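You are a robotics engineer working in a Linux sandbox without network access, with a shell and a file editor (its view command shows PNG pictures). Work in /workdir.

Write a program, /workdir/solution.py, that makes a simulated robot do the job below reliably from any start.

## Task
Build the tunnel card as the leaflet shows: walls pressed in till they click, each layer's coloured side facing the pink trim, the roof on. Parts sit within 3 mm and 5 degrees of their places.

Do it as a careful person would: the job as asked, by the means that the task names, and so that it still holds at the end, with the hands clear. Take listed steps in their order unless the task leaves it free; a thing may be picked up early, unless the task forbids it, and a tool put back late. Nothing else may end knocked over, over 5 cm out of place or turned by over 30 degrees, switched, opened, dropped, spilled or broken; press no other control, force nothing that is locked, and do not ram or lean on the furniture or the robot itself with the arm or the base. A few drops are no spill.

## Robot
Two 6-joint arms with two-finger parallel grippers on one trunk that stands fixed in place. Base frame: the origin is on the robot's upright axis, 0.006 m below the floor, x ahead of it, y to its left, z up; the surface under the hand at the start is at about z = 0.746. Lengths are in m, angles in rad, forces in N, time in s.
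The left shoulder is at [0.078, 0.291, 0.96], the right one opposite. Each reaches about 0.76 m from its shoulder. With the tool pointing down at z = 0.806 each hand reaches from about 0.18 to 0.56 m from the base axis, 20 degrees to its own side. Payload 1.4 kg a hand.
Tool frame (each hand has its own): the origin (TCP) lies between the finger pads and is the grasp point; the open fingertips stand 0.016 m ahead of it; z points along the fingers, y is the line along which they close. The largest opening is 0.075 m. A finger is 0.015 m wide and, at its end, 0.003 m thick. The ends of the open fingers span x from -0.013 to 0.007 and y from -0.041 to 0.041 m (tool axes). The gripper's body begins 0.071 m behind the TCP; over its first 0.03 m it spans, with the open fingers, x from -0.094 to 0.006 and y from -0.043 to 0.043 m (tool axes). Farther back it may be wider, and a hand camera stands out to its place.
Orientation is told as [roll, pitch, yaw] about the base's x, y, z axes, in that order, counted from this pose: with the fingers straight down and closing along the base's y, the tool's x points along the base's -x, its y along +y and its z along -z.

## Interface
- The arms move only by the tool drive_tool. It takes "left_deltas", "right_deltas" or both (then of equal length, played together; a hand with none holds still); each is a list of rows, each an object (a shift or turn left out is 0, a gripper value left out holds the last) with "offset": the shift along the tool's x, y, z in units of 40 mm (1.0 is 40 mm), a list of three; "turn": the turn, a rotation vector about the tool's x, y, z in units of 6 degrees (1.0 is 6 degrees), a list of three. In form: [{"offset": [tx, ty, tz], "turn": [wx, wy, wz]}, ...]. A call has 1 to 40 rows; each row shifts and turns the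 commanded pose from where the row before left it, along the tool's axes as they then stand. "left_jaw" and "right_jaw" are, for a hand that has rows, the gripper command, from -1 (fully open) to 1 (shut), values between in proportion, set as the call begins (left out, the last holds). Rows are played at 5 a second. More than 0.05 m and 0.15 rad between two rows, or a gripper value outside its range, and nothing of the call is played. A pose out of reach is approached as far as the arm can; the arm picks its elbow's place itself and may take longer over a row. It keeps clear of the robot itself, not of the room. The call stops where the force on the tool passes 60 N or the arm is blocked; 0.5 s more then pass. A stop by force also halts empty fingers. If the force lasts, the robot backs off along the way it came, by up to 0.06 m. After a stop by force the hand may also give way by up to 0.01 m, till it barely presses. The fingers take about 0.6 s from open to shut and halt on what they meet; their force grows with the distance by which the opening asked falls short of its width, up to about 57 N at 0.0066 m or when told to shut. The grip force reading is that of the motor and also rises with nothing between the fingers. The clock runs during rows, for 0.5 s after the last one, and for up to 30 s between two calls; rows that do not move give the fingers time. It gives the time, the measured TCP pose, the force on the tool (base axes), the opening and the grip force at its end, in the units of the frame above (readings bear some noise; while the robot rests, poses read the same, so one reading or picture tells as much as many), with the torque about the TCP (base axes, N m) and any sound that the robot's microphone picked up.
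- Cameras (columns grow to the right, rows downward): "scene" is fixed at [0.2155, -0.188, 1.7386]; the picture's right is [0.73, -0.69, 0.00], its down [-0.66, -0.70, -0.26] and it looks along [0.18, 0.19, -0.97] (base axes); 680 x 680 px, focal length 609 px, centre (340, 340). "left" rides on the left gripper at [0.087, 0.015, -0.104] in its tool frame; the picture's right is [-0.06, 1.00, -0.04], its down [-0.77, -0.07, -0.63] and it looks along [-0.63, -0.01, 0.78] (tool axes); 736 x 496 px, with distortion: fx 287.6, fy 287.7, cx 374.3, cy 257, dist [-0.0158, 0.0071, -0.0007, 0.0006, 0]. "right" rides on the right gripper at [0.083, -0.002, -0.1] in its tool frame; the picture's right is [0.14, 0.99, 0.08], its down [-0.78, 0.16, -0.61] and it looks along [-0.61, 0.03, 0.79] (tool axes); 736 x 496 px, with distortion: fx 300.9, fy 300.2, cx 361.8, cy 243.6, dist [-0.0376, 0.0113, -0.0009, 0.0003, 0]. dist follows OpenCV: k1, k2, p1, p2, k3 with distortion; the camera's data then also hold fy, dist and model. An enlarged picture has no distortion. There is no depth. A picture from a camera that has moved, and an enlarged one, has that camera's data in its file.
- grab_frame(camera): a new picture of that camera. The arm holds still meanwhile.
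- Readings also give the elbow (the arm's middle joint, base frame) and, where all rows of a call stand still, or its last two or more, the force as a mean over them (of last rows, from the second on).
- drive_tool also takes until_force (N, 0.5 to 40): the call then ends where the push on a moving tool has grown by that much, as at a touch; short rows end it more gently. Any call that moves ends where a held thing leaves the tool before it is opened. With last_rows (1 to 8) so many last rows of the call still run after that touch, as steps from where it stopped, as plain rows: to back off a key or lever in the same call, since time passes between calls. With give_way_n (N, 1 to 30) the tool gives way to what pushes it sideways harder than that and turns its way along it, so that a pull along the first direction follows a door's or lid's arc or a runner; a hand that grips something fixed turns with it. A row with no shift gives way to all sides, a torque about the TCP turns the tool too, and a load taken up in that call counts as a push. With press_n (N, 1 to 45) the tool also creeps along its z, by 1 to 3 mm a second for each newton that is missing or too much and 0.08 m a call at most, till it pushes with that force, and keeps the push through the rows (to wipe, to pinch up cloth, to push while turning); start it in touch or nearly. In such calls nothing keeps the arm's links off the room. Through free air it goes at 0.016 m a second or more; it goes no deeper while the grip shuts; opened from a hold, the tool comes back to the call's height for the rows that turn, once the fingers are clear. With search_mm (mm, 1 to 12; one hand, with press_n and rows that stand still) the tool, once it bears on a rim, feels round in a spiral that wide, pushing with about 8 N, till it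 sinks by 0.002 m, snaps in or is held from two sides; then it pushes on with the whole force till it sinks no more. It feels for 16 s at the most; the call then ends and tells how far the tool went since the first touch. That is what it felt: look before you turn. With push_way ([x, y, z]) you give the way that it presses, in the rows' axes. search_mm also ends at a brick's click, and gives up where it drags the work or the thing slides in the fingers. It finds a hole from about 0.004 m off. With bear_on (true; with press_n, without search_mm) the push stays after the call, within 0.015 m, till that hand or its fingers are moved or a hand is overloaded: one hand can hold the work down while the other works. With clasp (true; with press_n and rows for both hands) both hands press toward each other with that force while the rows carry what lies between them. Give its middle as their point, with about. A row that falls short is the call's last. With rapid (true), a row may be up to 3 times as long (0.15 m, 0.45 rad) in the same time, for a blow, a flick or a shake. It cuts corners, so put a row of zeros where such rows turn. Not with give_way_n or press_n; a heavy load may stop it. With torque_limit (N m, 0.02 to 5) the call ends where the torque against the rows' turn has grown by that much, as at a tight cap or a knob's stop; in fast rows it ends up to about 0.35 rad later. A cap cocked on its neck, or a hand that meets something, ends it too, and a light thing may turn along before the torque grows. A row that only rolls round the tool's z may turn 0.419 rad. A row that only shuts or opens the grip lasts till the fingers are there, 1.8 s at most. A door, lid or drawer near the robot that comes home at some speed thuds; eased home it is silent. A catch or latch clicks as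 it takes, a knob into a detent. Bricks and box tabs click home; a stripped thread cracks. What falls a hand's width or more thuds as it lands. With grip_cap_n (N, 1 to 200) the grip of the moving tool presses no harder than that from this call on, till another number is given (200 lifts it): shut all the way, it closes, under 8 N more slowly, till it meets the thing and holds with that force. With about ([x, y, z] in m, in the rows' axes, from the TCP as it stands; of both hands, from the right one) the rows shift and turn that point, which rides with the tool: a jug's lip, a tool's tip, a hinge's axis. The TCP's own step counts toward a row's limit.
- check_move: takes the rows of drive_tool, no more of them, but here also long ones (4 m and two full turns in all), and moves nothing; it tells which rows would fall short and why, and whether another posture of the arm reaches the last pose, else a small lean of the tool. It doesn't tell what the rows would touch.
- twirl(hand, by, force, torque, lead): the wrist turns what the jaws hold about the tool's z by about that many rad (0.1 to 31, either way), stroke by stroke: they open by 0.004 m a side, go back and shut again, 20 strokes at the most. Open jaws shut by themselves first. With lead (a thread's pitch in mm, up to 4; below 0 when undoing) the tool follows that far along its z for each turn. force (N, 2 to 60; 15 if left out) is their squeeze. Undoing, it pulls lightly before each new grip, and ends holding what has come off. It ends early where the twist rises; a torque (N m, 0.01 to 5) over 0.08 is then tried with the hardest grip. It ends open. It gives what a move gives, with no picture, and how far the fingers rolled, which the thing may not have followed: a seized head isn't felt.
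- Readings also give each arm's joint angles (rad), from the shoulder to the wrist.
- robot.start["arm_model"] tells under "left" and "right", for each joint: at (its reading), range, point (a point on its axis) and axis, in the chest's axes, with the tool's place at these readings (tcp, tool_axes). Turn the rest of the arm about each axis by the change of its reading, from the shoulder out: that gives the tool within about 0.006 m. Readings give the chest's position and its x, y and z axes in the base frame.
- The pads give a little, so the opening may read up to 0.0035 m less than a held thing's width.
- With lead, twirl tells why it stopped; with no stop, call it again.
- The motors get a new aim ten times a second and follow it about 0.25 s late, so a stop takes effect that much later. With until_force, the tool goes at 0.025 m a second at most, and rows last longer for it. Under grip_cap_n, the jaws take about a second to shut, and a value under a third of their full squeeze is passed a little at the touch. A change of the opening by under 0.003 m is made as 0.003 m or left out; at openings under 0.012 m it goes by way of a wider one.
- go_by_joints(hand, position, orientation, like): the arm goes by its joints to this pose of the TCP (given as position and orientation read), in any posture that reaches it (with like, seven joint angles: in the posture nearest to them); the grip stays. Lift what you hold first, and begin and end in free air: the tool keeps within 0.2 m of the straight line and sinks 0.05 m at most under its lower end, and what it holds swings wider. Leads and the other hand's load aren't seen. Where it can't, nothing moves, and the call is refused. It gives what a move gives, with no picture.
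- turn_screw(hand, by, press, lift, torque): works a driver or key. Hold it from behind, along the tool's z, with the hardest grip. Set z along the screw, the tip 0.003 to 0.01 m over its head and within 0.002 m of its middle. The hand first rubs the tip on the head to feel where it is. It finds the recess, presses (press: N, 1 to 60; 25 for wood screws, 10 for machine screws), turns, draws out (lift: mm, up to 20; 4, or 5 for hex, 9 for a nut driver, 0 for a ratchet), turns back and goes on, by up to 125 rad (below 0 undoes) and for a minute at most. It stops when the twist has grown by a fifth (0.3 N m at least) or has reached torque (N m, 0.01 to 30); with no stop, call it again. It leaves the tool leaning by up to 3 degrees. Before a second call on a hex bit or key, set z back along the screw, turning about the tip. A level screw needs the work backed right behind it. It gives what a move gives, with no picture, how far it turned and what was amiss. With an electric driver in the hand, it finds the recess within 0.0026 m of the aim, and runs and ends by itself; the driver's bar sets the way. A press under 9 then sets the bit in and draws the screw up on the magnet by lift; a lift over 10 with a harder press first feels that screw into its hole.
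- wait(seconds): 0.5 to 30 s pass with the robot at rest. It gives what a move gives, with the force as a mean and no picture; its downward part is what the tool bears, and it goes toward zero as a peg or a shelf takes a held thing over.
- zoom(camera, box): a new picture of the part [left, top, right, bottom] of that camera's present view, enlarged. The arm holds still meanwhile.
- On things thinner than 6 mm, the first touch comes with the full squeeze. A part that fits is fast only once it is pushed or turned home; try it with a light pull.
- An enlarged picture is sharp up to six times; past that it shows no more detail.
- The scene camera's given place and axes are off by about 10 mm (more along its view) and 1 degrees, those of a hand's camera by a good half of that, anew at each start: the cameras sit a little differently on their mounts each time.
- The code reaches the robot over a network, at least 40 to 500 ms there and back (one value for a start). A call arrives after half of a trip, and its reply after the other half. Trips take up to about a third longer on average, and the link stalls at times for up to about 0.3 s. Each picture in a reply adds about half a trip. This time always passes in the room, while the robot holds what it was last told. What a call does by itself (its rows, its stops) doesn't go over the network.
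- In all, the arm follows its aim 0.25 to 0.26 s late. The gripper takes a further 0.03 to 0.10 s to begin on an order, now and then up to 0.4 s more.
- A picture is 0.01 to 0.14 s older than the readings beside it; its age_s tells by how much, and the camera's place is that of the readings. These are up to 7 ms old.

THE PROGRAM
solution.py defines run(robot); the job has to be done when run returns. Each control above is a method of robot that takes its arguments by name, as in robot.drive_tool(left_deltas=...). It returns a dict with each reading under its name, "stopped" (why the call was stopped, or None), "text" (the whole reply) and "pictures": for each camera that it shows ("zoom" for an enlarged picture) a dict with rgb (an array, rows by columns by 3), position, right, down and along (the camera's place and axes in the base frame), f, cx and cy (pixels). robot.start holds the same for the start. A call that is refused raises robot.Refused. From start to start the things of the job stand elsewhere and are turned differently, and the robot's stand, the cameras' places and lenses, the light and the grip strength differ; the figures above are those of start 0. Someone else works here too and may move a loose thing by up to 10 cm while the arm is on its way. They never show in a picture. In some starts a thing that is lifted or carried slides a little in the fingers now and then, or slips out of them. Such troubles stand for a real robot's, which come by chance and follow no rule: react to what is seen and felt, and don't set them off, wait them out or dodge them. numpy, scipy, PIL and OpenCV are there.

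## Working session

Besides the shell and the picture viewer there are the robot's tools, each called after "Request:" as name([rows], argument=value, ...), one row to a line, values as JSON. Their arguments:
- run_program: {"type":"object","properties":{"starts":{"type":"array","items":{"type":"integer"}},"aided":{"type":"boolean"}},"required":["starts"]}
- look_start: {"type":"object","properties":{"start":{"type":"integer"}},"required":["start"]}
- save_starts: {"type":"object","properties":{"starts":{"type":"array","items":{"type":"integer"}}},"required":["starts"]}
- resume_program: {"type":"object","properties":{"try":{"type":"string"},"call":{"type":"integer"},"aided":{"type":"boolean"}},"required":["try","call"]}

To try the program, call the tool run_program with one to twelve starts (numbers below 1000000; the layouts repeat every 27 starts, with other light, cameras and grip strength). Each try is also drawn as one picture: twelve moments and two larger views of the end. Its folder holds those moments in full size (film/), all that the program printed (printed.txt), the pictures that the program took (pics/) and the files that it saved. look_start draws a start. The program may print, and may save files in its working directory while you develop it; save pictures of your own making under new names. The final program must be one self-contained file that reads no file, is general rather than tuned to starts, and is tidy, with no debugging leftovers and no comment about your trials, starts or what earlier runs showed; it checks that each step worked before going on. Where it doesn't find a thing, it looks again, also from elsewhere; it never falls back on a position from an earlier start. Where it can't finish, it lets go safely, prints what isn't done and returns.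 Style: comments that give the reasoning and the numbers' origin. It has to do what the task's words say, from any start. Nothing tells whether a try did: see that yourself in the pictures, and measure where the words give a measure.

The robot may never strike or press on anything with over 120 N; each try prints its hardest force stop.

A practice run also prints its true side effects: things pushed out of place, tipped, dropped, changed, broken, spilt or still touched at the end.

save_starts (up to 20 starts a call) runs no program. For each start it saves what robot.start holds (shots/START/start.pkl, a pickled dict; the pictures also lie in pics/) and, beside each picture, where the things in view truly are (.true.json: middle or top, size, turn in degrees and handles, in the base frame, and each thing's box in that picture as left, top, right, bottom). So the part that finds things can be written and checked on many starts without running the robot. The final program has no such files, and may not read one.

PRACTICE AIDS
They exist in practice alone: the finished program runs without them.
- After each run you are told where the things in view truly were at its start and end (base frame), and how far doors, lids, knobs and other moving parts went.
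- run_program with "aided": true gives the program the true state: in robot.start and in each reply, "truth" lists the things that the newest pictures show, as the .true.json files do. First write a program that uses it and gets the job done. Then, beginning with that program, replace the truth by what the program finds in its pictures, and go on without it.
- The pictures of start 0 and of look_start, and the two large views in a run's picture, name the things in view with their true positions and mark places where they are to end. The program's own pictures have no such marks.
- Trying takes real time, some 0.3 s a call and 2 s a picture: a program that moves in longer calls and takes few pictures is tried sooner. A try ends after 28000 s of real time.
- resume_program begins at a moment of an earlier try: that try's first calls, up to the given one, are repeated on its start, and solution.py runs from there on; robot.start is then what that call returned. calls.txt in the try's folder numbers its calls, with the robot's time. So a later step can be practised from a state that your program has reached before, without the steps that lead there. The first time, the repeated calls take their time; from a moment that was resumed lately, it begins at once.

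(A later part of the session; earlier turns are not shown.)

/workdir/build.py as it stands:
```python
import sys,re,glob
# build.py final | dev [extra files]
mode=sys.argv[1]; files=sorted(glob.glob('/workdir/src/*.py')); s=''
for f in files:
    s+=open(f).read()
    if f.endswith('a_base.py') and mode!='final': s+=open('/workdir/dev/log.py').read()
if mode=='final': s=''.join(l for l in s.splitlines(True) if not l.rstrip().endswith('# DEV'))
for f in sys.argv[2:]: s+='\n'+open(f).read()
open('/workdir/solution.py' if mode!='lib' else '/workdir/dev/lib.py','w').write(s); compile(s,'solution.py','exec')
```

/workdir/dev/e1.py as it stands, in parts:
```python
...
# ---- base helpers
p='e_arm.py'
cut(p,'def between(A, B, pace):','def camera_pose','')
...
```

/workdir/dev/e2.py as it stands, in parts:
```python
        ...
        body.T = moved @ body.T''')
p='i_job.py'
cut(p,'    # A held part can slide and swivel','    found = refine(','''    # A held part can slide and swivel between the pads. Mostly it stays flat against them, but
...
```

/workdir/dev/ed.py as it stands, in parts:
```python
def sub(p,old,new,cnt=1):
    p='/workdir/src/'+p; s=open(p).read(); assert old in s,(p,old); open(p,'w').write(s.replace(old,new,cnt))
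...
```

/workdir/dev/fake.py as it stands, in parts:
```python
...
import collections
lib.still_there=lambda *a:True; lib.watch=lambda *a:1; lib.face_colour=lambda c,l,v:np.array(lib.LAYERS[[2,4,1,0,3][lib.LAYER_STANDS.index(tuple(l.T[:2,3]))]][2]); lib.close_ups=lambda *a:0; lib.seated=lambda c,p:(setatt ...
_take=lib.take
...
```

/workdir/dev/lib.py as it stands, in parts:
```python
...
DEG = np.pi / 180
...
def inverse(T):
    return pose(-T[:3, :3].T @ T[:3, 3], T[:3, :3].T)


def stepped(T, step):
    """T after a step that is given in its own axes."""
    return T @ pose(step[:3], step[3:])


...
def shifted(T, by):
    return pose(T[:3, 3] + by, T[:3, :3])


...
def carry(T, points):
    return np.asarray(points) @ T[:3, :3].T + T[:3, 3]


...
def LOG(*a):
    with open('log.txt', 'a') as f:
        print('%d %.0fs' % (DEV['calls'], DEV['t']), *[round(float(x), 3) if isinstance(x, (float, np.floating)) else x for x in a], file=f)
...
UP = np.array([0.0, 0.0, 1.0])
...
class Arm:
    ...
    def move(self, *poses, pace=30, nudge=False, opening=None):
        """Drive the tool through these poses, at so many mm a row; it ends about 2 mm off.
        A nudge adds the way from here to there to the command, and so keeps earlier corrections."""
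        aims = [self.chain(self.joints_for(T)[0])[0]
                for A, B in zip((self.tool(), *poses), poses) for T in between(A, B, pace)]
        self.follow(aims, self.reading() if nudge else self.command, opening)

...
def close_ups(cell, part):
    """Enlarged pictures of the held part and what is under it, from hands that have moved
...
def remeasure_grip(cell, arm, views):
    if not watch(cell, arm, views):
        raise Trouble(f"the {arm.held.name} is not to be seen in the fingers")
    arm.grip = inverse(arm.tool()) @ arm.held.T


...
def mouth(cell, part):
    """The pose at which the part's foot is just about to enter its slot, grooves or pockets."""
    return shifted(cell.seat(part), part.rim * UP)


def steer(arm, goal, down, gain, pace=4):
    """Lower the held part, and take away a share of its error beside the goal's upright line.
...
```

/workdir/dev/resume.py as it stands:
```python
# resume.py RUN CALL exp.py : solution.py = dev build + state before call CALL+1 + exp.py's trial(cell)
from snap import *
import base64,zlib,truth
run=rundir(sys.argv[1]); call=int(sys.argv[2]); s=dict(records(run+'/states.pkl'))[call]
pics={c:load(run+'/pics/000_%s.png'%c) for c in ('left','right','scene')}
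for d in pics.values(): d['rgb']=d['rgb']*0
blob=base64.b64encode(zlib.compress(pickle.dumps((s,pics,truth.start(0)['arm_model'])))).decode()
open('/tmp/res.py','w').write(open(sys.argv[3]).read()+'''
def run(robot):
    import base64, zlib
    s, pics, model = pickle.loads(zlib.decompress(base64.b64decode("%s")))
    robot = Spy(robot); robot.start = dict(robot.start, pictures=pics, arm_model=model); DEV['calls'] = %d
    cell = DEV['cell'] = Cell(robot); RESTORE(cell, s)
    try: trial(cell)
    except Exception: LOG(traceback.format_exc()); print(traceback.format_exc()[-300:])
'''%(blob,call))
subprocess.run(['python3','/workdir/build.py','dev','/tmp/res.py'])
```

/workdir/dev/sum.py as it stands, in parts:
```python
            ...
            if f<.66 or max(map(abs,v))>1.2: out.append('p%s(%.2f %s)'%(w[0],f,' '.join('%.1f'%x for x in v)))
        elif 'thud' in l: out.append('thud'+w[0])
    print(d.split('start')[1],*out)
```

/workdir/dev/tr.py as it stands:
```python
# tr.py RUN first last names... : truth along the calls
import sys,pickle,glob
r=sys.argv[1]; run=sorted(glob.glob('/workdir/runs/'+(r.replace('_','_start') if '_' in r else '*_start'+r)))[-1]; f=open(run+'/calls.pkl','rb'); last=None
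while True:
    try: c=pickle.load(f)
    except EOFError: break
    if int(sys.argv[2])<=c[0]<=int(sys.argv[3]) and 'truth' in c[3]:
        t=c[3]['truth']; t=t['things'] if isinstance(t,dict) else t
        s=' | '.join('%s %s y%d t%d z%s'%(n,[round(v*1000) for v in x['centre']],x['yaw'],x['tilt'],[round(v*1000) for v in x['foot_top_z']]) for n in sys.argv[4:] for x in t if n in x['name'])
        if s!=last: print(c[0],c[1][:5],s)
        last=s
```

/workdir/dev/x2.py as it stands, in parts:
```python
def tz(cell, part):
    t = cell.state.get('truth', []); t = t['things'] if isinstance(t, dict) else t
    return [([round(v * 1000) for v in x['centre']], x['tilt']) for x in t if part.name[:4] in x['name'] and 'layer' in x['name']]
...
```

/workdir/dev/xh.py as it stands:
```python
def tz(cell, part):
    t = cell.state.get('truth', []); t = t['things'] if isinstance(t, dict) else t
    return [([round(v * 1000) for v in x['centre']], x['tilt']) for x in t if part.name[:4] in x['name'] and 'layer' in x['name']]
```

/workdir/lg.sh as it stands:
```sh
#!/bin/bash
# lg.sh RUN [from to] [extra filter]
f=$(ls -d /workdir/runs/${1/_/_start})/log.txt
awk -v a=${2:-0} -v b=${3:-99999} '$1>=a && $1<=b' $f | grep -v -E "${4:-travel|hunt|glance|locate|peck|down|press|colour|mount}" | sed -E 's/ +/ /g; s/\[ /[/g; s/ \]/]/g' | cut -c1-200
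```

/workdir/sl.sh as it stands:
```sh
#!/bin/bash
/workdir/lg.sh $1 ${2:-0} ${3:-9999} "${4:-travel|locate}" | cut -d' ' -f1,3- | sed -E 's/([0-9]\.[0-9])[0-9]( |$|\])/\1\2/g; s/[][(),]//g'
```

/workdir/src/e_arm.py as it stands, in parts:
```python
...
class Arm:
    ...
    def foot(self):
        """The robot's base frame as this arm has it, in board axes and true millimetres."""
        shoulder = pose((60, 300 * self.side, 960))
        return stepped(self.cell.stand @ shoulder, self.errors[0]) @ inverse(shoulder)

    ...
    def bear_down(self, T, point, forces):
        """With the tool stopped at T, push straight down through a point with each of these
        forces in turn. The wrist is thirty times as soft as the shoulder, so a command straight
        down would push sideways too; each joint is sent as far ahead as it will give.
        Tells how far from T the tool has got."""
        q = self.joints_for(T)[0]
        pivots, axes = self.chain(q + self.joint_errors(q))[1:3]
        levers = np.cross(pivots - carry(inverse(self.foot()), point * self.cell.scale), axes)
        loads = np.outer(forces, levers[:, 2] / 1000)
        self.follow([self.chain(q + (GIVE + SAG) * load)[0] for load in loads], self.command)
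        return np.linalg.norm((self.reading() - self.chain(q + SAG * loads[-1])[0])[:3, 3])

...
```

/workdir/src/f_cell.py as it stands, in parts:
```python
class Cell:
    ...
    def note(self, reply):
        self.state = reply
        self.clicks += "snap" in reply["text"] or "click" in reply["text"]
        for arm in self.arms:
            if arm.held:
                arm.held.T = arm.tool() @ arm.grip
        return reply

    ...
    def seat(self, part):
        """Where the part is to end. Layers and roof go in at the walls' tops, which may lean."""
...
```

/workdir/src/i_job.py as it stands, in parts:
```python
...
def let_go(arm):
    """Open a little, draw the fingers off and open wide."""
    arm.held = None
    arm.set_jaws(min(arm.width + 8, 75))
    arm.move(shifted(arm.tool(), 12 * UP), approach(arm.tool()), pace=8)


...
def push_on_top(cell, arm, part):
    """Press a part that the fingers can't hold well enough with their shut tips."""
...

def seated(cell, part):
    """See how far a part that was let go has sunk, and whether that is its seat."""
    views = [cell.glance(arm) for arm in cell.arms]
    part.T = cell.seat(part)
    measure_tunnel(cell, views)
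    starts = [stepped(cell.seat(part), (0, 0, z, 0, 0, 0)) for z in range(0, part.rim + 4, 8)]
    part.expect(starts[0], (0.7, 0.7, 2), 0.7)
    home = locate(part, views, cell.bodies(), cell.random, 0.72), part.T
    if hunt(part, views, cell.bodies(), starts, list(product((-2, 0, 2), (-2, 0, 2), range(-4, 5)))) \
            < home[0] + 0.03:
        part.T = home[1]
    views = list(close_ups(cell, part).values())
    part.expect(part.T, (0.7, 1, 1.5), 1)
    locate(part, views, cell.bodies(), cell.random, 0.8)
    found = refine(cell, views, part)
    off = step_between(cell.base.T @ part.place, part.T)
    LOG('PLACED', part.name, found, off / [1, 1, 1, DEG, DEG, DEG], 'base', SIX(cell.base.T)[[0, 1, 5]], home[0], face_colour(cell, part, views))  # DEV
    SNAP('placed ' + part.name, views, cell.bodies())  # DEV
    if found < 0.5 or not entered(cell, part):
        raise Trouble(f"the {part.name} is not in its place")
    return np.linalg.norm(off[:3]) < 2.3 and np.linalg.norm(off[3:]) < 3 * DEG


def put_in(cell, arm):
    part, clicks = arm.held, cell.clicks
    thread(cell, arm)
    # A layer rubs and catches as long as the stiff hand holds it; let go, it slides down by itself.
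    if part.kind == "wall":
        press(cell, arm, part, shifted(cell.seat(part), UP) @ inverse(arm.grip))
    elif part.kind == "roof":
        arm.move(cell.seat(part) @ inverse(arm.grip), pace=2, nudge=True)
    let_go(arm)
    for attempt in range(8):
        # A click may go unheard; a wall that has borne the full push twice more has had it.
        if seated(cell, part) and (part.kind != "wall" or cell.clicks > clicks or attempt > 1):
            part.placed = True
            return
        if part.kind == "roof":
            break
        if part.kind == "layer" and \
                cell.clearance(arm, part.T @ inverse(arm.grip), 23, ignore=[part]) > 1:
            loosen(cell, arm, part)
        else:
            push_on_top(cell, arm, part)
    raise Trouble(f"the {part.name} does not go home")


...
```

Request:
run_program(starts=[10,12,13,15,17,19,20,21], aided=true)

```text
start 10: the program ran to its end; ended at 125 s after 69 calls; force stops 0; side effects: none; picture: runs/028_start10/film.png
truly, at the start (base frame, m): orange sky layer middle [0.403, -0.275, 0.792], turned -90.0 degrees; purple hill layer middle [0.56, 0.076, 0.785], turned -90.0 degrees; teal tree layer middle [0.399, 0.076, 0.788], turned -90.0 degrees; pink tulip layer middle [0.482, -0.275, 0.791], turned -90.0 degrees; cream window layer middle [0.476, 0.076, 0.793], turned -90.0 degrees; tunnel card roof middle [0.565, -0.303, 0.764], turned 90.0 degrees; white grooved wall middle [0.496, 0.166, 0.799], turned 98.0 degrees; white grooved wall middle [0.441, -0.39, 0.799], turned 90.0 degrees; beech feed block middle [0.453, 0.705, 0.77], turned -48.0 degrees; black hand wheel middle [0.552, 0.663, 0.787], turned -92.0 degrees; black bearing clamp middle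 [0.417, 0.761, 0.752], turned -87.0 degrees; silver bearing block middle [0.417, 0.811, 0.763], turned -90.0 degrees
truly, at the end (base frame, m): orange sky layer middle [0.405, -0.275, 0.792], turned -90.0 degrees; purple hill layer middle [0.56, 0.076, 0.785], turned -90.0 degrees; teal tree layer middle [0.399, 0.076, 0.788], turned -90.0 degrees; pink tulip layer middle [0.482, -0.275, 0.791], turned -90.0 degrees; cream window layer middle [0.476, 0.076, 0.793], turned -90.0 degrees; tunnel card roof middle [0.565, -0.303, 0.764], turned 90.0 degrees; white grooved wall middle [0.488, -0.045, 0.806], turned 90.0 degrees; white grooved wall middle [0.441, -0.39, 0.799], turned 90.0 degrees; tunnel card base middle [0.484, -0.104, 0.756], turned -91.0 degrees; blue project board middle [0.478, -0.1, 0.755], turned -90.0 degrees; tunnel card leaflet middle [0.761, -0.114, 0.876], turned -86.0 degrees
the left wall is not in its place
  recover(cell, part)
    ~~~~~~~^^^^^^^^^^^^
  File "solution.py", line 1578, in recover
    raise Trouble(f"the {part.name} is not to be found")
<run_path>.Trouble: the left wall is not to be found

start 12: the program ran to its end; ended at 241 s after 151 calls; force stops 0; side effects: tunnel wall0 is still touched; picture: runs/028_start12/film.png
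truly, at the start (base frame, m): orange sky layer middle [0.361, -0.2, 0.791], turned -96.0 degrees; purple hill layer middle [0.561, 0.148, 0.784], turned -96.0 degrees; teal tree layer middle [0.393, 0.165, 0.786], turned -96.0 degrees; pink tulip layer middle [0.444, -0.208, 0.79], turned -96.0 degrees; cream window layer middle [0.473, 0.157, 0.792], turned -95.0 degrees; tunnel card roof middle [0.537, -0.25, 0.761], turned 73.0 degrees; white grooved wall middle [0.506, 0.274, 0.798], turned 84.0 degrees; white grooved wall middle [0.373, -0.322, 0.798], turned 83.0 degrees; tunnel card base middle [0.459, -0.026, 0.754], turned -96.0 degrees; blue project board middle [0.457, -0.025, 0.753], turned -96.0 degrees; tunnel card leaflet middle [0.74, -0.075, 0.873], turned -96.0 degrees
truly, at the end (base frame, m): orange sky layer middle [0.361, -0.2, 0.791], turned -96.0 degrees; purple hill layer middle [0.561, 0.148, 0.784], turned -96.0 degrees; teal tree layer middle [0.393, 0.165, 0.786], turned -96.0 degrees; pink tulip layer middle [0.445, -0.209, 0.79], turned -96.0 degrees; cream window layer middle [0.473, 0.157, 0.792], turned -95.0 degrees; tunnel card roof middle [0.537, -0.25, 0.761], turned 73.0 degrees; white grooved wall middle [0.456, -0.089, 0.842], turned 84.0 degrees; white grooved wall middle [0.461, -0.117, 0.799], turned 83.0 degrees; tunnel card base middle [0.458, -0.026, 0.754], turned -96.0 degrees; blue project board middle [0.457, -0.025, 0.753], turned -96.0 degrees; tunnel card leaflet middle [0.74, -0.075, 0.873], turned -96.0 degrees
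the right wall is not in its place
no free way for the right arm
the base is not to be seen
ack (most recent call last):
  File "solution.py", line 1603, in run
    build(cell)
    ~~~~~^^^^^^
  File "solution.py", line 1593, in build
    raise Trouble("gave up")
<run_path>.Trouble: gave up

start 13: the program ran to its end; ended at 214 s after 141 calls; force stops 0; side effects: tunnel wall0 is still touched; picture: runs/028_start13/film.png
truly, at the start (base frame, m): orange sky layer middle [0.307, -0.314, 0.8], turned -94.0 degrees; purple hill layer middle [0.5, 0.045, 0.793], turned -94.0 degrees; teal tree layer middle [0.329, 0.057, 0.795], turned -94.0 degrees; pink tulip layer middle [0.39, -0.32, 0.799], turned -94.0 degrees; cream window layer middle [0.412, 0.051, 0.801], turned -94.0 degrees; tunnel card roof middle [0.459, -0.375, 0.769], turned 69.0 degrees; white grooved wall middle [0.44, 0.171, 0.807], turned 86.0 degrees; white grooved wall middle [0.342, -0.412, 0.807], turned 82.0 degrees; tunnel card base middle [0.4, -0.135, 0.762], turned -94.0 degrees; blue project board middle [0.399, -0.134, 0.761], turned -94.0 degrees; tunnel card leaflet middle [0.693, -0.119, 0.881], turned -93.0 degrees
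truly, at the end (base frame, m): orange sky layer middle [0.307, -0.314, 0.8], turned -94.0 degrees; purple hill layer middle [0.5, 0.045, 0.793], turned -94.0 degrees; teal tree layer middle [0.329, 0.057, 0.795], turned -94.0 degrees; pink tulip layer middle [0.39, -0.32, 0.799], turned -94.0 degrees; cream window layer middle [0.412, 0.051, 0.801], turned -94.0 degrees; tunnel card roof middle [0.459, -0.375, 0.769], turned 69.0 degrees; white grooved wall middle [0.408, -0.078, 0.831], turned 84.0 degrees; white grooved wall middle [0.461, -0.204, 0.788], turned 88.0 degrees; tunnel card base middle [0.397, -0.138, 0.762], turned -95.0 degrees; blue project board middle [0.399, -0.134, 0.761], turned -94.0 degrees; tunnel card leaflet middle [0.693, -0.119, 0.881], turned -93.0 degrees; beech feed block middle [0.369, 0.649, 0.774], turned -87.0 degrees
the right wall is not in its place
no free way for the right arm
no free way for the right arm
ack (most recent call last):
  File "solution.py", line 1603, in run
    build(cell)
    ~~~~~^^^^^^
  File "solution.py", line 1593, in build
    raise Trouble("gave up")
<run_path>.Trouble: gave up

start 15: the program ran to its end; ended at 297 s after 158 calls; force stops 0; side effects: tunnel wall0 is still touched; picture: runs/028_start15/film.png
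truly, at the start (base frame, m): orange sky layer middle [0.388, -0.24, 0.782], turned -85.0 degrees; purple hill layer middle [0.514, 0.127, 0.775], turned -85.0 degrees; teal tree layer middle [0.352, 0.112, 0.777], turned -85.0 degrees; pink tulip layer middle [0.468, -0.232, 0.781], turned -85.0 degrees; cream window layer middle [0.429, 0.119, 0.782], turned -85.0 degrees; tunnel card roof middle [0.554, -0.252, 0.753], turned -85.0 degrees; white grooved wall middle [0.438, 0.236, 0.789], turned 95.0 degrees; white grooved wall middle [0.438, -0.352, 0.789], turned 95.0 degrees; beech feed block middle [0.315, 0.664, 0.759], turned -24.0 degrees; black hand wheel middle [0.45, 0.708, 0.776], turned -84.0 degrees; black bearing clamp middle [0.306, 0.795, 0.741], turned -81.0 degrees; silver bearing block middle [0.301, 0.844, 0.752], turned -84.0 degrees; parts rest middle [0.441, 0.802, 0.744], turned -85.0 degrees
truly, at the end (base frame, m): orange sky layer middle [0.388, -0.24, 0.782], turned -85.0 degrees; purple hill layer middle [0.514, 0.127, 0.775], turned -85.0 degrees; teal tree layer middle [0.352, 0.112, 0.777], turned -85.0 degrees; pink tulip layer middle [0.478, -0.313, 0.781], turned -84.0 degrees; cream window layer middle [0.429, 0.119, 0.782], turned -85.0 degrees; tunnel card roof middle [0.554, -0.252, 0.753], turned -85.0 degrees; white grooved wall middle [0.467, -0.115, 0.812], turned 96.0 degrees; white grooved wall middle [0.472, -0.161, 0.76], turned 88.0 degrees; tunnel card base middle [0.452, -0.059, 0.746], turned -84.0 degrees; blue project board middle [0.447, -0.057, 0.745], turned -85.0 degrees; tunnel card leaflet middle [0.729, 0.017, 0.865], turned -85.0 degrees; beech feed block middle [0.315, 0.664, 0.759], turned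 -24.0 degrees
the right wall is not in its place
the base is not to be seen
the base is not to be seen
ack (most recent call last):
  File "solution.py", line 1603, in run
    build(cell)
    ~~~~~^^^^^^
  File "solution.py", line 1593, in build
    raise Trouble("gave up")
<run_path>.Trouble: gave up

start 17: the program ran to its end; ended at 336 s after 239 calls; force stops 0; side effects: none; picture: runs/028_start17/film.png
truly, at the start (base frame, m): orange sky layer middle [0.329, -0.18, 0.785], turned -93.0 degrees; purple hill layer middle [0.507, 0.168, 0.778], turned -93.0 degrees; teal tree layer middle [0.344, 0.176, 0.781], turned -93.0 degrees; pink tulip layer middle [0.409, -0.184, 0.784], turned -93.0 degrees; cream window layer middle [0.422, 0.172, 0.786], turned -93.0 degrees; tunnel card roof middle [0.493, -0.241, 0.756], turned 72.0 degrees; white grooved wall middle [0.448, 0.288, 0.792], turned 87.0 degrees; white grooved wall middle [0.361, -0.299, 0.792], turned 87.0 degrees; tunnel card base middle [0.416, -0.006, 0.749], turned -93.0 degrees; blue project board middle [0.414, -0.006, 0.748], turned -93.0 degrees; tunnel card leaflet middle [0.676, 0.045, 0.868], turned -94.0 degrees
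truly, at the end (base frame, m): orange sky layer middle [0.435, -0.008, 0.796], turned -93.0 degrees; purple hill layer middle [0.428, -0.008, 0.862], turned -93.0 degrees; teal tree layer middle [0.344, 0.176, 0.781], turned -93.0 degrees; pink tulip layer middle [0.409, -0.184, 0.784], turned -93.0 degrees; cream window layer middle [0.422, 0.172, 0.786], turned -93.0 degrees; tunnel card roof middle [0.493, -0.241, 0.756], turned 72.0 degrees; white grooved wall middle [0.42, 0.051, 0.797], turned 87.0 degrees; white grooved wall middle [0.414, -0.066, 0.797], turned 87.0 degrees; tunnel card base middle [0.409, -0.007, 0.749], turned -93.0 degrees; blue project board middle [0.414, -0.006, 0.748], turned -93.0 degrees; tunnel card leaflet middle [0.676, 0.045, 0.868], turned -94.0 degrees
the purple layer is not in its place
ecover(cell, part)
    ~~~~~~~^^^^^^^^^^^^
  File "solution.py", line 1578, in recover
    raise Trouble(f"the {part.name} is not to be found")
<run_path>.Trouble: the purple layer is not to be found

start 19: the program ran to its end; ended at 316 s after 208 calls; force stops 0; side effects: tunnel wall0 is still touched; picture: runs/028_start19/film.png
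truly, at the start (base frame, m): orange sky layer middle [0.376, -0.235, 0.788], turned -85.0 degrees; purple hill layer middle [0.51, 0.158, 0.78], turned -85.0 degrees; teal tree layer middle [0.337, 0.142, 0.783], turned -85.0 degrees; pink tulip layer middle [0.46, -0.227, 0.786], turned -85.0 degrees; cream window layer middle [0.42, 0.15, 0.789], turned -85.0 degrees; tunnel card roof middle [0.552, -0.249, 0.757], turned -62.0 degrees; white grooved wall middle [0.43, 0.276, 0.795], turned 95.0 degrees; white grooved wall middle [0.426, -0.356, 0.795], turned 95.0 degrees; tunnel card base middle [0.44, -0.039, 0.749], turned -85.0 degrees; blue project board middle [0.438, -0.039, 0.748], turned -85.0 degrees; tunnel card leaflet middle [0.714, 0.107, 0.868], turned -86.0 degrees
truly, at the end (base frame, m): orange sky layer middle [0.376, -0.235, 0.788], turned -85.0 degrees; purple hill layer middle [0.51, 0.158, 0.78], turned -85.0 degrees; teal tree layer middle [0.337, 0.142, 0.783], turned -85.0 degrees; pink tulip layer middle [0.468, -0.321, 0.786], turned -85.0 degrees; cream window layer middle [0.42, 0.15, 0.789], turned -85.0 degrees; tunnel card roof middle [0.552, -0.249, 0.757], turned -61.0 degrees; white grooved wall middle [0.438, 0.02, 0.816], turned 94.0 degrees; white grooved wall middle [0.46, -0.151, 0.765], turned 103.0 degrees; tunnel card base middle [0.438, -0.04, 0.749], turned -86.0 degrees; blue project board middle [0.438, -0.039, 0.748], turned -85.0 degrees; tunnel card leaflet middle [0.714, 0.107, 0.868], turned -86.0 degrees
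the right wall is not in its place
no free way for the right arm
no free way for the right arm
ack (most recent call last):
  File "solution.py", line 1603, in run
    build(cell)
    ~~~~~^^^^^^
  File "solution.py", line 1593, in build
    raise Trouble("gave up")
<run_path>.Trouble: gave up

start 20: the program ran to its end; ended at 483 s after 351 calls; force stops 0; side effects: none; picture: runs/028_start20/film.png
truly, at the start (base frame, m): orange sky layer middle [0.419, -0.248, 0.799], turned -87.0 degrees; purple hill layer middle [0.565, 0.135, 0.792], turned -87.0 degrees; teal tree layer middle [0.393, 0.125, 0.794], turned -87.0 degrees; pink tulip layer middle [0.503, -0.243, 0.798], turned -87.0 degrees; cream window layer middle [0.478, 0.13, 0.8], turned -87.0 degrees; tunnel card roof middle [0.593, -0.267, 0.769], turned -87.0 degrees; white grooved wall middle [0.489, 0.254, 0.807], turned 93.0 degrees; white grooved wall middle [0.466, -0.369, 0.807], turned 93.0 degrees; tunnel card base middle [0.489, -0.057, 0.761], turned -87.0 degrees; blue project board middle [0.487, -0.057, 0.76], turned -87.0 degrees
truly, at the end (base frame, m): orange sky layer middle [0.523, -0.056, 0.811], turned -85.0 degrees; purple hill layer middle [0.513, -0.056, 0.804], turned -85.0 degrees; teal tree layer middle [0.504, -0.057, 0.806], turned -85.0 degrees; pink tulip layer middle [0.494, -0.058, 0.81], turned -85.0 degrees; cream window layer middle [0.485, -0.059, 0.812], turned -85.0 degrees; tunnel card roof middle [0.504, -0.057, 0.863], turned -85.0 degrees; white grooved wall middle [0.499, 0.005, 0.812], turned 96.0 degrees; white grooved wall middle [0.509, -0.119, 0.812], turned 94.0 degrees; tunnel card base middle [0.496, -0.058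, 0.761], turned -85.0 degrees; blue project board middle [0.487, -0.057, 0.76], turned -87.0 degrees

start 21: the program ran to its end; ended at 323 s after 225 calls; force stops 0; side effects: tunnel wall0 is still touched; picture: runs/028_start21/film.png
truly, at the start (base frame, m): orange sky layer middle [0.393, -0.326, 0.789], turned -89.0 degrees; purple hill layer middle [0.558, 0.05, 0.781], turned -89.0 degrees; teal tree layer middle [0.386, 0.048, 0.784], turned -89.0 degrees; pink tulip layer middle [0.479, -0.325, 0.787], turned -89.0 degrees; cream window layer middle [0.468, 0.049, 0.789], turned -89.0 degrees; tunnel card roof middle [0.56, -0.366, 0.758], turned -68.0 degrees; white grooved wall middle [0.487, 0.172, 0.796], turned 91.0 degrees; white grooved wall middle [0.436, -0.449, 0.796], turned 91.0 degrees; tunnel card base middle [0.474, -0.138, 0.75], turned -89.0 degrees; blue project board middle [0.472, -0.138, 0.749], turned -89.0 degrees
truly, at the end (base frame, m): orange sky layer middle [0.393, -0.326, 0.789], turned -89.0 degrees; purple hill layer middle [0.558, 0.05, 0.781], turned -89.0 degrees; teal tree layer middle [0.386, 0.048, 0.784], turned -89.0 degrees; pink tulip layer middle [0.478, -0.432, 0.787], turned -89.0 degrees; cream window layer middle [0.468, 0.049, 0.789], turned -89.0 degrees; tunnel card roof middle [0.561, -0.366, 0.758], turned -68.0 degrees; white grooved wall middle [0.562, -0.106, 0.82], turned 91.0 degrees; white grooved wall middle [0.49, -0.247, 0.765], turned 91.0 degrees; tunnel card base middle [0.476, -0.139, 0.75], turned -89.0 degrees; blue project board middle [0.472, -0.138, 0.749], turned -89.0 degrees; tunnel card leaflet middle [0.74, -0.092, 0.869], turned -90.0 degrees
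the right wall is not in its place
the right wall did not go in
the base is not to be seen
ack (most recent call last):
  File "solution.py", line 1603, in run
    build(cell)
    ~~~~~^^^^^^
  File "solution.py", line 1593, in build
    raise Trouble("gave up")
<run_path>.Trouble: gave up
```

```bash
cd /workdir && python3 - <<'E'
s=open('dev/sum.py').read()
s=s.replace("        elif 'thud' in l","        elif w[2]=='PRESSED': out.append('P%s/%.0f/%s'%(w[-3],float(w[-2]),w[-1]))\n        elif w[2]=='LOOSEN': out.append('loosen')\n        elif w[2]=='Traceback': out.append('EXC'+w[0])\n        elif 'thud' in l")
open('dev/sum.py','w').write(s)
E
python3 dev/sum.py 028
```

```text
10 w37(0.73 4 0 -9 -0 -3 -0) lef:0 P9/18/0 p60(0.34 -1.0 -0.3 2.9 -0.1 -0.8 -0.1) !60<left wall is not in its place> EXC69
12 w37(0.77 1 0 -5 -0 -1 -0) lef:0 P15/15/0 p60(0.90 -0.3 0.2 1.4 0.2 -0.1 -0.1) P15/16/0 p76(0.90 -0.2 0.2 1.4 0.0 -0.0 0.0) P15/13/0 p91(0.89 -0.1 0.3 1.4 0.1 -0.1 -0.2) w102(0.83 2 -0 -4 0 -1 0) rig:0 P18/14/0 p127(0.28 -3.2 -1.0 0.5 3.8 2.1 1.1) !127<right wall is not in its place> !143<free way for the right arm> !149<base is not to be seen> EXC151
13 lef:0 P9/13/0 p60(0.90 -0.2 0.2 1.4 0.1 -0.2 -0.3) P9/13/0 p72(0.86 -0.1 0.4 1.4 0.1 -0.1 -0.2) P9/15/0 p84(0.87 -0.1 0.4 1.4 0.1 -0.1 -0.2) rig:0 P15/13/0 p118(0.24 -3.9 -1.0 -4.3 1.5 2.5 -1.3) !118<right wall is not in its place> !137<free way for the right arm> !139<free way for the right arm> EXC141
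15 lef:0 P15/16/0 p63(0.88 0.0 -0.2 1.4 0.1 -0.1 -0.2) P15/15/0 p77(0.86 0.0 -0.1 1.3 0.0 -0.1 -0.2) P15/15/0 p90(0.85 0.1 -0.1 1.4 0.1 -0.0 -0.2) w101(0.84 2 0 -4 -0 -1 -0) rig:0 P18/14/0 p126(0.20 -5.8 0.1 1.5 4.2 1.8 -1.8) !126<right wall is not in its place> !147<base is not to be seen> !156<base is not to be seen> EXC158
17 lef:0 P15/13/0 p62(0.86 -0.0 -0.1 1.9 1.1 -0.3 0.1) P15/14/0 p77(0.87 0.1 0.0 1.5 0.1 -0.1 0.1) P15/12/0 p91(0.89 0.0 0.0 1.5 0.0 0.0 0.1) w102(0.75 2 0 -5 0 -1 -0) rig:0 P15/15/0 p128(0.58 -0.2 0.1 3.4 0.9 -0.3 0.2) P15/13/0 P15/13/0 p156(0.85 0.0 -0.0 1.2 -0.0 -0.1 0.0) ora:0 pur:0 p218(0.88 -0.6 -0.4 77.7 -0.5 2.8 -0.5) loosen p230(0.32 0.2 -0.5 -1.4 0.1 0.7 0.1) !230<purple layer is not in its place> EXC239
19 w37(0.81 2 0 -4 0 -1 0) lef:1 P15/12/0 p77(0.89 -0.2 -0.1 1.4 -0.1 -0.3 -0.0) P21/14/0 p93(0.90 -0.1 0.0 1.4 0.1 -0.1 -0.1) P18/14/0 p108(0.90 0.2 -0.0 1.4 0.1 0.0 -0.1) rig:3 P15/13/0 p189(0.20 -0.2 0.7 6.3 3.8 1.4 0.5) !189<right wall is not in its place> !204<free way for the right arm> !206<free way for the right arm> EXC208
20 lef:0 P12/20/0 p61(0.88 -0.1 0.1 1.4 0.1 -0.1 -0.9) P9/13/0 p73(0.91 -0.1 0.0 1.4 0.0 -0.0 -0.7) P9/14/0 p84(0.91 -0.1 0.0 1.4 0.1 -0.1 -0.7) rig:0 P15/15/0 p119(0.86 -0.1 0.0 1.3 0.3 -0.4 -0.8) P15/13/0 p133(0.87 0.0 -0.0 1.3 -0.1 -0.1 -0.7) P18/15/0 p148(0.88 0.1 -0.0 1.3 -0.1 -0.1 -0.8) ora:0 pur:0 tea:0 p246(0.93 0.1 0.9 56.7 4.0 0.0 0.2) loosen pin:0 cre:0 roo:0
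21 lef:0 P9/17/0 p60(0.86 -0.1 -0.1 1.3 -0.1 -0.2 -0.6) P9/21/0 p72(0.89 -0.0 0.0 1.4 0.2 -0.1 -0.6) P6/12/0 p82(0.90 -0.1 -0.0 1.4 0.2 -0.1 -0.5) rig:0 P15/14/0 p119(0.18 -0.1 0.8 3.1 4.3 0.8 0.1) !119<right wall is not in its place> !217<right wall did not go in> wide223(0.398) !223<base is not to be seen> EXC225
```

```bash
cd /workdir/dev && cat > e.py <<'E'
from ed import *
sub('e_arm.py','''levers = np.cross(pivots - carry(inverse(self.foot()), point * self.cell.scale), axes)''','''levers = np.cross(axes, pivots - carry(inverse(self.foot()), point * self.cell.scale))''')
sub('i_job.py','''    for attempt in range(8):
        # A click may go unheard; a wall that has borne the full push twice more has had it.
        if seated(cell, part) and (part.kind != "wall" or cell.clicks > clicks or attempt > 1):''','''    for _ in range(8):
        # A click may go unheard, but it also shows: before it, a wall stands 1.4 mm higher.
        if height_left(cell, part) < (0.6 if part.kind == "wall" and cell.clicks == clicks else 1.6):''')
sub('i_job.py','''def seated(cell, part):
    """See how far a part that was let go has sunk, and whether that is its seat."""''','''def height_left(cell, part):
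    """See how far above its seat a part that was let go has come to rest."""''')
sub('i_job.py','''    return np.linalg.norm(off[:3]) < 2.3 and np.linalg.norm(off[3:]) < 3 * DEG''','''    return off[2]''')
E
python3 e.py; sed -i 's/lib.seated=lambda c,p:(setattr(p,"T",c.seat(p)),1)/lib.height_left=lambda c,p:(setattr(p,"T",c.seat(p)),0)[1]/' fake.py; cat > x1.py <<'E'
def trial(cell):
    arm = next(a for a in cell.arms if a.held); part = arm.held
    let_go(arm); height_left(cell, part); push_on_top(cell, arm, part); height_left(cell, part)
E
OMP_NUM_THREADS=1 python3 resume.py 018_18 93 x1.py
```

```text
(no output)
```

Request:
resume_program(try="runs/018_start18", call=93, aided=true)

```text
start 18: the program ran to its end; ended at 188 s after 24 calls; force stops 0; side effects: none; picture: runs/029_start18/film.png
truly, at the start (base frame, m): orange sky layer middle [0.459, -0.114, 0.798], turned -85.0 degrees; purple hill layer middle [0.588, 0.261, 0.791], turned -85.0 degrees; teal tree layer middle [0.423, 0.246, 0.794], turned -85.0 degrees; pink tulip layer middle [0.541, -0.106, 0.797], turned -85.0 degrees; cream window layer middle [0.502, 0.253, 0.799], turned -85.0 degrees; tunnel card roof middle [0.625, -0.15, 0.769], turned 97.0 degrees; white grooved wall middle [0.511, 0.373, 0.806], turned 95.0 degrees; white grooved wall middle [0.524, -0.204, 0.806], turned 82.0 degrees; tunnel card base middle [0.521, 0.073, 0.761], turned -85.0 degrees; blue project board middle [0.519, 0.073, 0.76], turned -85.0 degrees
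truly, at the end (base frame, m): orange sky layer middle [0.459, -0.114, 0.798], turned -85.0 degrees; purple hill layer middle [0.588, 0.261, 0.791], turned -85.0 degrees; teal tree layer middle [0.423, 0.246, 0.794], turned -85.0 degrees; pink tulip layer middle [0.541, -0.106, 0.797], turned -85.0 degrees; cream window layer middle [0.502, 0.253, 0.799], turned -85.0 degrees; tunnel card roof middle [0.625, -0.15, 0.769], turned 97.0 degrees; white grooved wall middle [0.523, 0.135, 0.809], turned 95.0 degrees; white grooved wall middle [0.535, 0.015, 0.809], turned 96.0 degrees; tunnel card base middle [0.521, 0.074, 0.761], turned -85.0 degrees; blue project board middle [0.519, 0.073, 0.76], turned -85.0 degrees; tunnel card leaflet middle [0.79, 0.147, 0.881], turned -83.0 degrees
```

```bash
cd /workdir && ./sl.sh 029_18 0 999 'travel|locate|glance|hunt'; ./sl.sh 028_17 205 231 'travel|glance|peck'; cd dev; OMP_NUM_THREADS=1 python3 snap.py 028_17 | tail -c 150; python3 tr.py 028_17 205 232 purple
```

```text
99 PLACED right wall 0.797 -0.3 -0.2 1.1 -0.1 -0.2 -0.2 base -0.2 0.9 0.1 0.828 100.2 121.9 153.6
103 press 3 2.044 -0.2 -0.1 3.7
104 press 6 3.7 -5.6 -3.2 5.9
105 press 9 2.607 -6.5 -5.5 7.6
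106 press 12 3.5 2.4 2.2 12.8
107 press 15 2.9 -3.8 -2.8 12.9
108 press 18 3.663 -3.3 -2.1 17.6
109 press 21 2.175 1.5 1.9 20.1
110 press 24 4.163 -2.9 -2.5 22.4
111 TEXT 'heard: snap' None
111 press 27 2.587 -3.1 -1.1 23.1
112 PRESSED right wall 27 2.587 1
117 PLACED right wall 0.846 0.1 -0.2 -0.1 -0.0 -0.2 0.1 base -0.3 1.0 0.2 0.877 98.2 120.4 150.6
212 locate tunnel 0.7 -6.9 -1.3 0.2 -0.1 -0.0 0.1 0.0 -0.3 0.2 -0.1 -0.0 -0.1
212 locate purple layer 0.8 13.2 -2.2 101.9 -0.4 0.3 -0.0 -0.6 0.0 0.0 -0.1 0.6 -0.0
212 watch purple layer 0.916 0.6 -1.1 -7.0 -0.3 0.3 0.0 slid -0.6 -0.1 0.0 -0.1 0.6 -0.0 base -6.8 -1.1 0.2
212 IN purple layer 0
216 locate tunnel 0.7 -6.9 -1.2 0.1 0. 0.0 -0.0 -0.0 -0.1 0.1 0. 0.0 -0.2
216 locate purple layer 0.4 0.4 0.4 12.8 -1.6 12.3 0.0 0.4 -0.3 0.3 -0.0 0.2 0.0 0.3 0.0
216 hunt purple layer 0.374 0.655 10.8 -3.8 90.6 0.2 2.1 0.0
216 hunt purple layer 0.373 0.715 10.6 -4.3 90.4 -0.1 2.3 0.1
216 hunt purple layer 0.342 0.5 10.6 -3.5 77.7 0.2 1.9 0.1
216 hunt purple layer 0.334 0.547 8.2 -2.8 13.5 1.2 1.3 -0.2
216 hunt purple layer 0.329 0.487 11.7 -3.3 70.5 0.6 0.9 -0.0
218 locate purple layer 0.5 0.8 12.0 -1.4 89.4 -0.5 2.7 -0.2 1.4 2.9 -0.9 -0.3 0.4 -0.4
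218 PLACED purple layer 0.876 -0.6 -0.4 77.7 -0.5 2.8 -0.5 base -7.0 -0.9 0.2 0.475 108.8 78.2 142.4
224 LOOSEN purple layer -1.2 -0.6 81.1 0.2 0.0 0.0
228 locate tunnel 0.7 -6.9 -1.2 0.1 -0.0 0.0 -0.1 0.0 -0.3 0.1 -0.0 0.0 -0.4
228 locate purple layer 0.6 0.3 0.3 13.2 -1.7 12.0 0.0 0.4 0.3 0.3 -0.0 -0.0 0.0 0.4 0.9
228 hunt purple layer 0.378 0.679 11.4 -5.6 90.3 0.3 1.7 -0.6
228 hunt purple layer 0.3 0.674 9.9 -5.3 90.4 0.4 2.8 -0.3
228 hunt purple layer 0.329 0.473 8.7 -3.8 11.5 -0.0 0.6 -0.8
228 hunt purple layer 0.328 0.534 10.0 -4.3 77.5 0.2 2.4 -0.0
228 hunt purple layer 0.321 0.502 10.5 -4. 15.4 -0.2 -0.4 -0.0
230 locate purple layer 0.3 0.4 0.4 13.0 -2.2 10.5 0.9 0.5 0.4 -0.1 -0.5 -1.5 0.8 0.0 0.1
230 PLACED purple layer 0.315 0.2 -0.5 -1.4 0.1 0.7 0.0 base -6.9 -1.0 0.2 0.651 115.6 82.9 152.4
230 TROUBLE the purple layer is not in its place
 layer', 201), (28, 'watch purple layer', 212), (29, 'placed purple layer', 218), (30, 'placed purple layer', 230), (31, 'hunted purple layer', 239)]
205 drive purple [425, -7, 880] y-93 t1 z[827, 932]
206 drive purple [425, -7, 880] y-93 t0 z[827, 932]
207 drive purple [425, -7, 877] y-93 t0 z[824, 930]
208 drive purple [425, -7, 875] y-93 t1 z[822, 928]
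209 drive purple [426, -8, 875] y-93 t1 z[823, 928]
210 drive purple [427, -9, 874] y-93 t1 z[822, 927]
211 zoom purple [426, -9, 874] y-93 t1 z[822, 927]
212 zoom purple [426, -9, 874] y-93 t0 z[822, 927]
213 drive purple [428, -7, 863] y-93 t3 z[810, 915]
222 drive purple [429, -7, 862] y-93 t4 z[810, 915]
223 drive purple [427, -8, 865] y-93 t3 z[812, 918]
224 drive purple [426, -8, 865] y-93 t2 z[812, 918]
225 drive purple [428, -8, 862] y-93 t3 z[810, 915]
```

```bash
cd /workdir/dev && cat xh.py - > x2.py <<'E'
def bz(cell):
    t = cell.state.get('truth', []); t = t['things'] if isinstance(t, dict) else t
    return [round(x['centre'][2] * 1000) for x in t if 'card base' in x['name']]
def trial(cell):
    arm = next(a for a in cell.arms if a.held); part = arm.held
    for rep in range(3):
      for bias in ((-1.5, -0.7), (1.5, -0.7), (0, -0.7), (-1.5, 0.7), (0, 0.7), (1.5, 0.7)):
        goal = stepped(mouth(cell, part), np.r_[bias, 0, 0, 0, 0])
        for _ in range(2): off = steer(arm, goal, 0, 0.7)
        aim = off[2]; path = []
        while off[2] > -46:
            off = steer(arm, goal, 3, 0.5); aim -= 3; path.append(off[:2] + bias)
            if off[2] - aim > 4.5 or abs(off[0]) > 2.7: break
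        LOG('RES', bias, 'depth', -off[2], 'lag', off[2] - aim, 'mean', np.mean(path[:-1] or path, 0), 'last', np.array(path[-3:]).ravel(), cell.state[arm.name + '_force'][2], tz(cell, part)[0][1])
        arm.move(shifted(goal, off[2] * UP) @ inverse(arm.grip), pace=4)
        z0 = bz(cell)
        for z in np.linspace(off[2], -6, 6)[1:]:
            arm.move(shifted(mouth(cell, part), z * UP) @ inverse(arm.grip), pace=4)
            if bz(cell) and bz(cell)[0] > 761:
                LOG('RES hooked', z, bz(cell))
                for _ in range(6):
                    cell.note(cell.robot.wait(seconds=3))
                    if bz(cell)[0] <= 761: break
                LOG('RES  after', _, bz(cell))
        remeasure_grip(cell, arm, close_ups(cell, part))
E
OMP_NUM_THREADS=1 python3 resume.py 018_0 202 x2.py
```

```text
(no output)
```

Request:
resume_program(try="runs/018_start0", call=202, aided=true)

```text
start 0: the program ran to its end; ended at 603 s after 269 calls; force stops 0; side effects: tunnel tree is still touched; picture: runs/030_start0/film.png
truly, at the start (base frame, m): orange sky layer middle [0.38, -0.215, 0.797], turned -94.0 degrees; purple hill layer middle [0.57, 0.143, 0.79], turned -94.0 degrees; teal tree layer middle [0.4, 0.155, 0.793], turned -94.0 degrees; pink tulip layer middle [0.461, -0.22, 0.796], turned -94.0 degrees; cream window layer middle [0.483, 0.149, 0.798], turned -94.0 degrees; tunnel card roof middle [0.549, -0.272, 0.767], turned 83.0 degrees; white grooved wall middle [0.511, 0.269, 0.805], turned 86.0 degrees; white grooved wall middle [0.409, -0.339, 0.805], turned 86.0 degrees; tunnel card base middle [0.472, -0.036, 0.76], turned -94.0 degrees; blue project board middle [0.47, -0.036, 0.759], turned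 -94.0 degrees
truly, at the end (base frame, m): orange sky layer middle [0.505, -0.03, 0.809], turned -94.0 degrees; purple hill layer middle [0.496, -0.029, 0.802], turned -94.0 degrees; teal tree layer middle [0.487, -0.028, 0.892], turned -94.0 degrees; pink tulip layer middle [0.461, -0.22, 0.796], turned -94.0 degrees; cream window layer middle [0.483, 0.149, 0.798], turned -94.0 degrees; tunnel card roof middle [0.549, -0.272, 0.767], turned 83.0 degrees; white grooved wall middle [0.491, 0.032, 0.809], turned 86.0 degrees; white grooved wall middle [0.482, -0.09, 0.809], turned 86.0 degrees; tunnel card base middle [0.479, -0.028, 0.76], turned -94.0 degrees; blue project board middle [0.47, -0.035, 0.759], turned -94.0 degrees; tunnel card leaflet middle [0.754, -0.031, 0.879], turned -92.0 degrees
```

```bash
cd /workdir && ./sl.sh 030_0 0 9999 | grep -E "RES|Trace"
```

```text
218 RES -1.5 -0.7 depth 47.178 lag 2.465 mean -1.6 -0.5 last -2.0 -1.1 -1.6 -0.5 -1.6 -0.4 2.6 1
242 RES 1.5 -0.7 depth 46.564 lag 2.743 mean 1.3 -0.4 last 1.0 0.3 1.2 -0.1 0.9 0.4 1.3 1
266 RES 0 -0.7 depth 46.554 lag 2.466 mean -0.1 -0.4 last -0.1 0.5 0.4 -0.2 0.3 -0.2 2.4 1
282 RES -1.5 0.7 depth 23.982 lag 2.457 mean -1.7 0.7 last -1.9 0.1 -1.2 1.0 1.9 1.6 -0.3 6
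294 RES 0 0.7 depth 8.673 lag 4.843 mean 0.8 1.6 last 0.8 1.6 0.8 2.1 3.1 2
317 RES 1.5 0.7 depth 46.023 lag -0.325 mean 1.3 0.2 last 1.9 0.2 1.3 0.1 1.9 -0.0 1.9 1
330 RES -1.5 -0.7 depth 13.014 lag 4.926 mean -0.8 0.2 last -1.8 -0.8 0.1 1.2 1.3 2.2 2.7 4
342 RES 1.5 -0.7 depth 9.076 lag 3.868 mean 2.4 -0.5 last 2.4 -0.5 6.6 0.9 3.9 12
354 RES 0 -0.7 depth 9.262 lag 3.5 mean 1.8 -0.6 last 1.8 -0.6 3.0 0.8 4.6 5
367 RES -1.5 0.7 depth 8.781 lag 6.677 mean 0.4 2.6 last -0.1 0.4 0.9 4.7 1.9 5.8 4.9 4
379 RES 0 0.7 depth 8.996 lag 4.149 mean 1.6 1.9 last 1.6 1.9 3.7 2.7 6.6 9
391 RES 1.5 0.7 depth 8.836 lag 2.005 mean 4.1 1.6 last 4.1 1.6 6.4 2.0 2.2 11
403 RES -1.5 -0.7 depth 9.894 lag 3.7 mean 0.5 0.6 last 0.5 0.6 2.1 0.9 4.8 4
415 RES 1.5 -0.7 depth 9.194 lag 3.431 mean 3.9 1.1 last 3.9 1.1 4.4 1.1 4.6 9
427 RES 0 -0.7 depth 6.698 lag 4.661 mean 2.3 1.1 last 2.3 1.1 3.0 1.1 0.7 6
438 RES -1.5 0.7 depth 6.089 lag 2.827 mean 1.5 1.7 last 1.5 1.7 4.9 5
452 RES 0 0.7 depth 13.171 lag 3.384 mean -0.2 0.5 last -1.4 0.5 2.3 1.7 7.0 4.1 4.6 14
463 RES 1.5 0.7 depth 7.808 lag 1.288 mean 4.3 1.9 last 4.3 1.9 0.2 5
```

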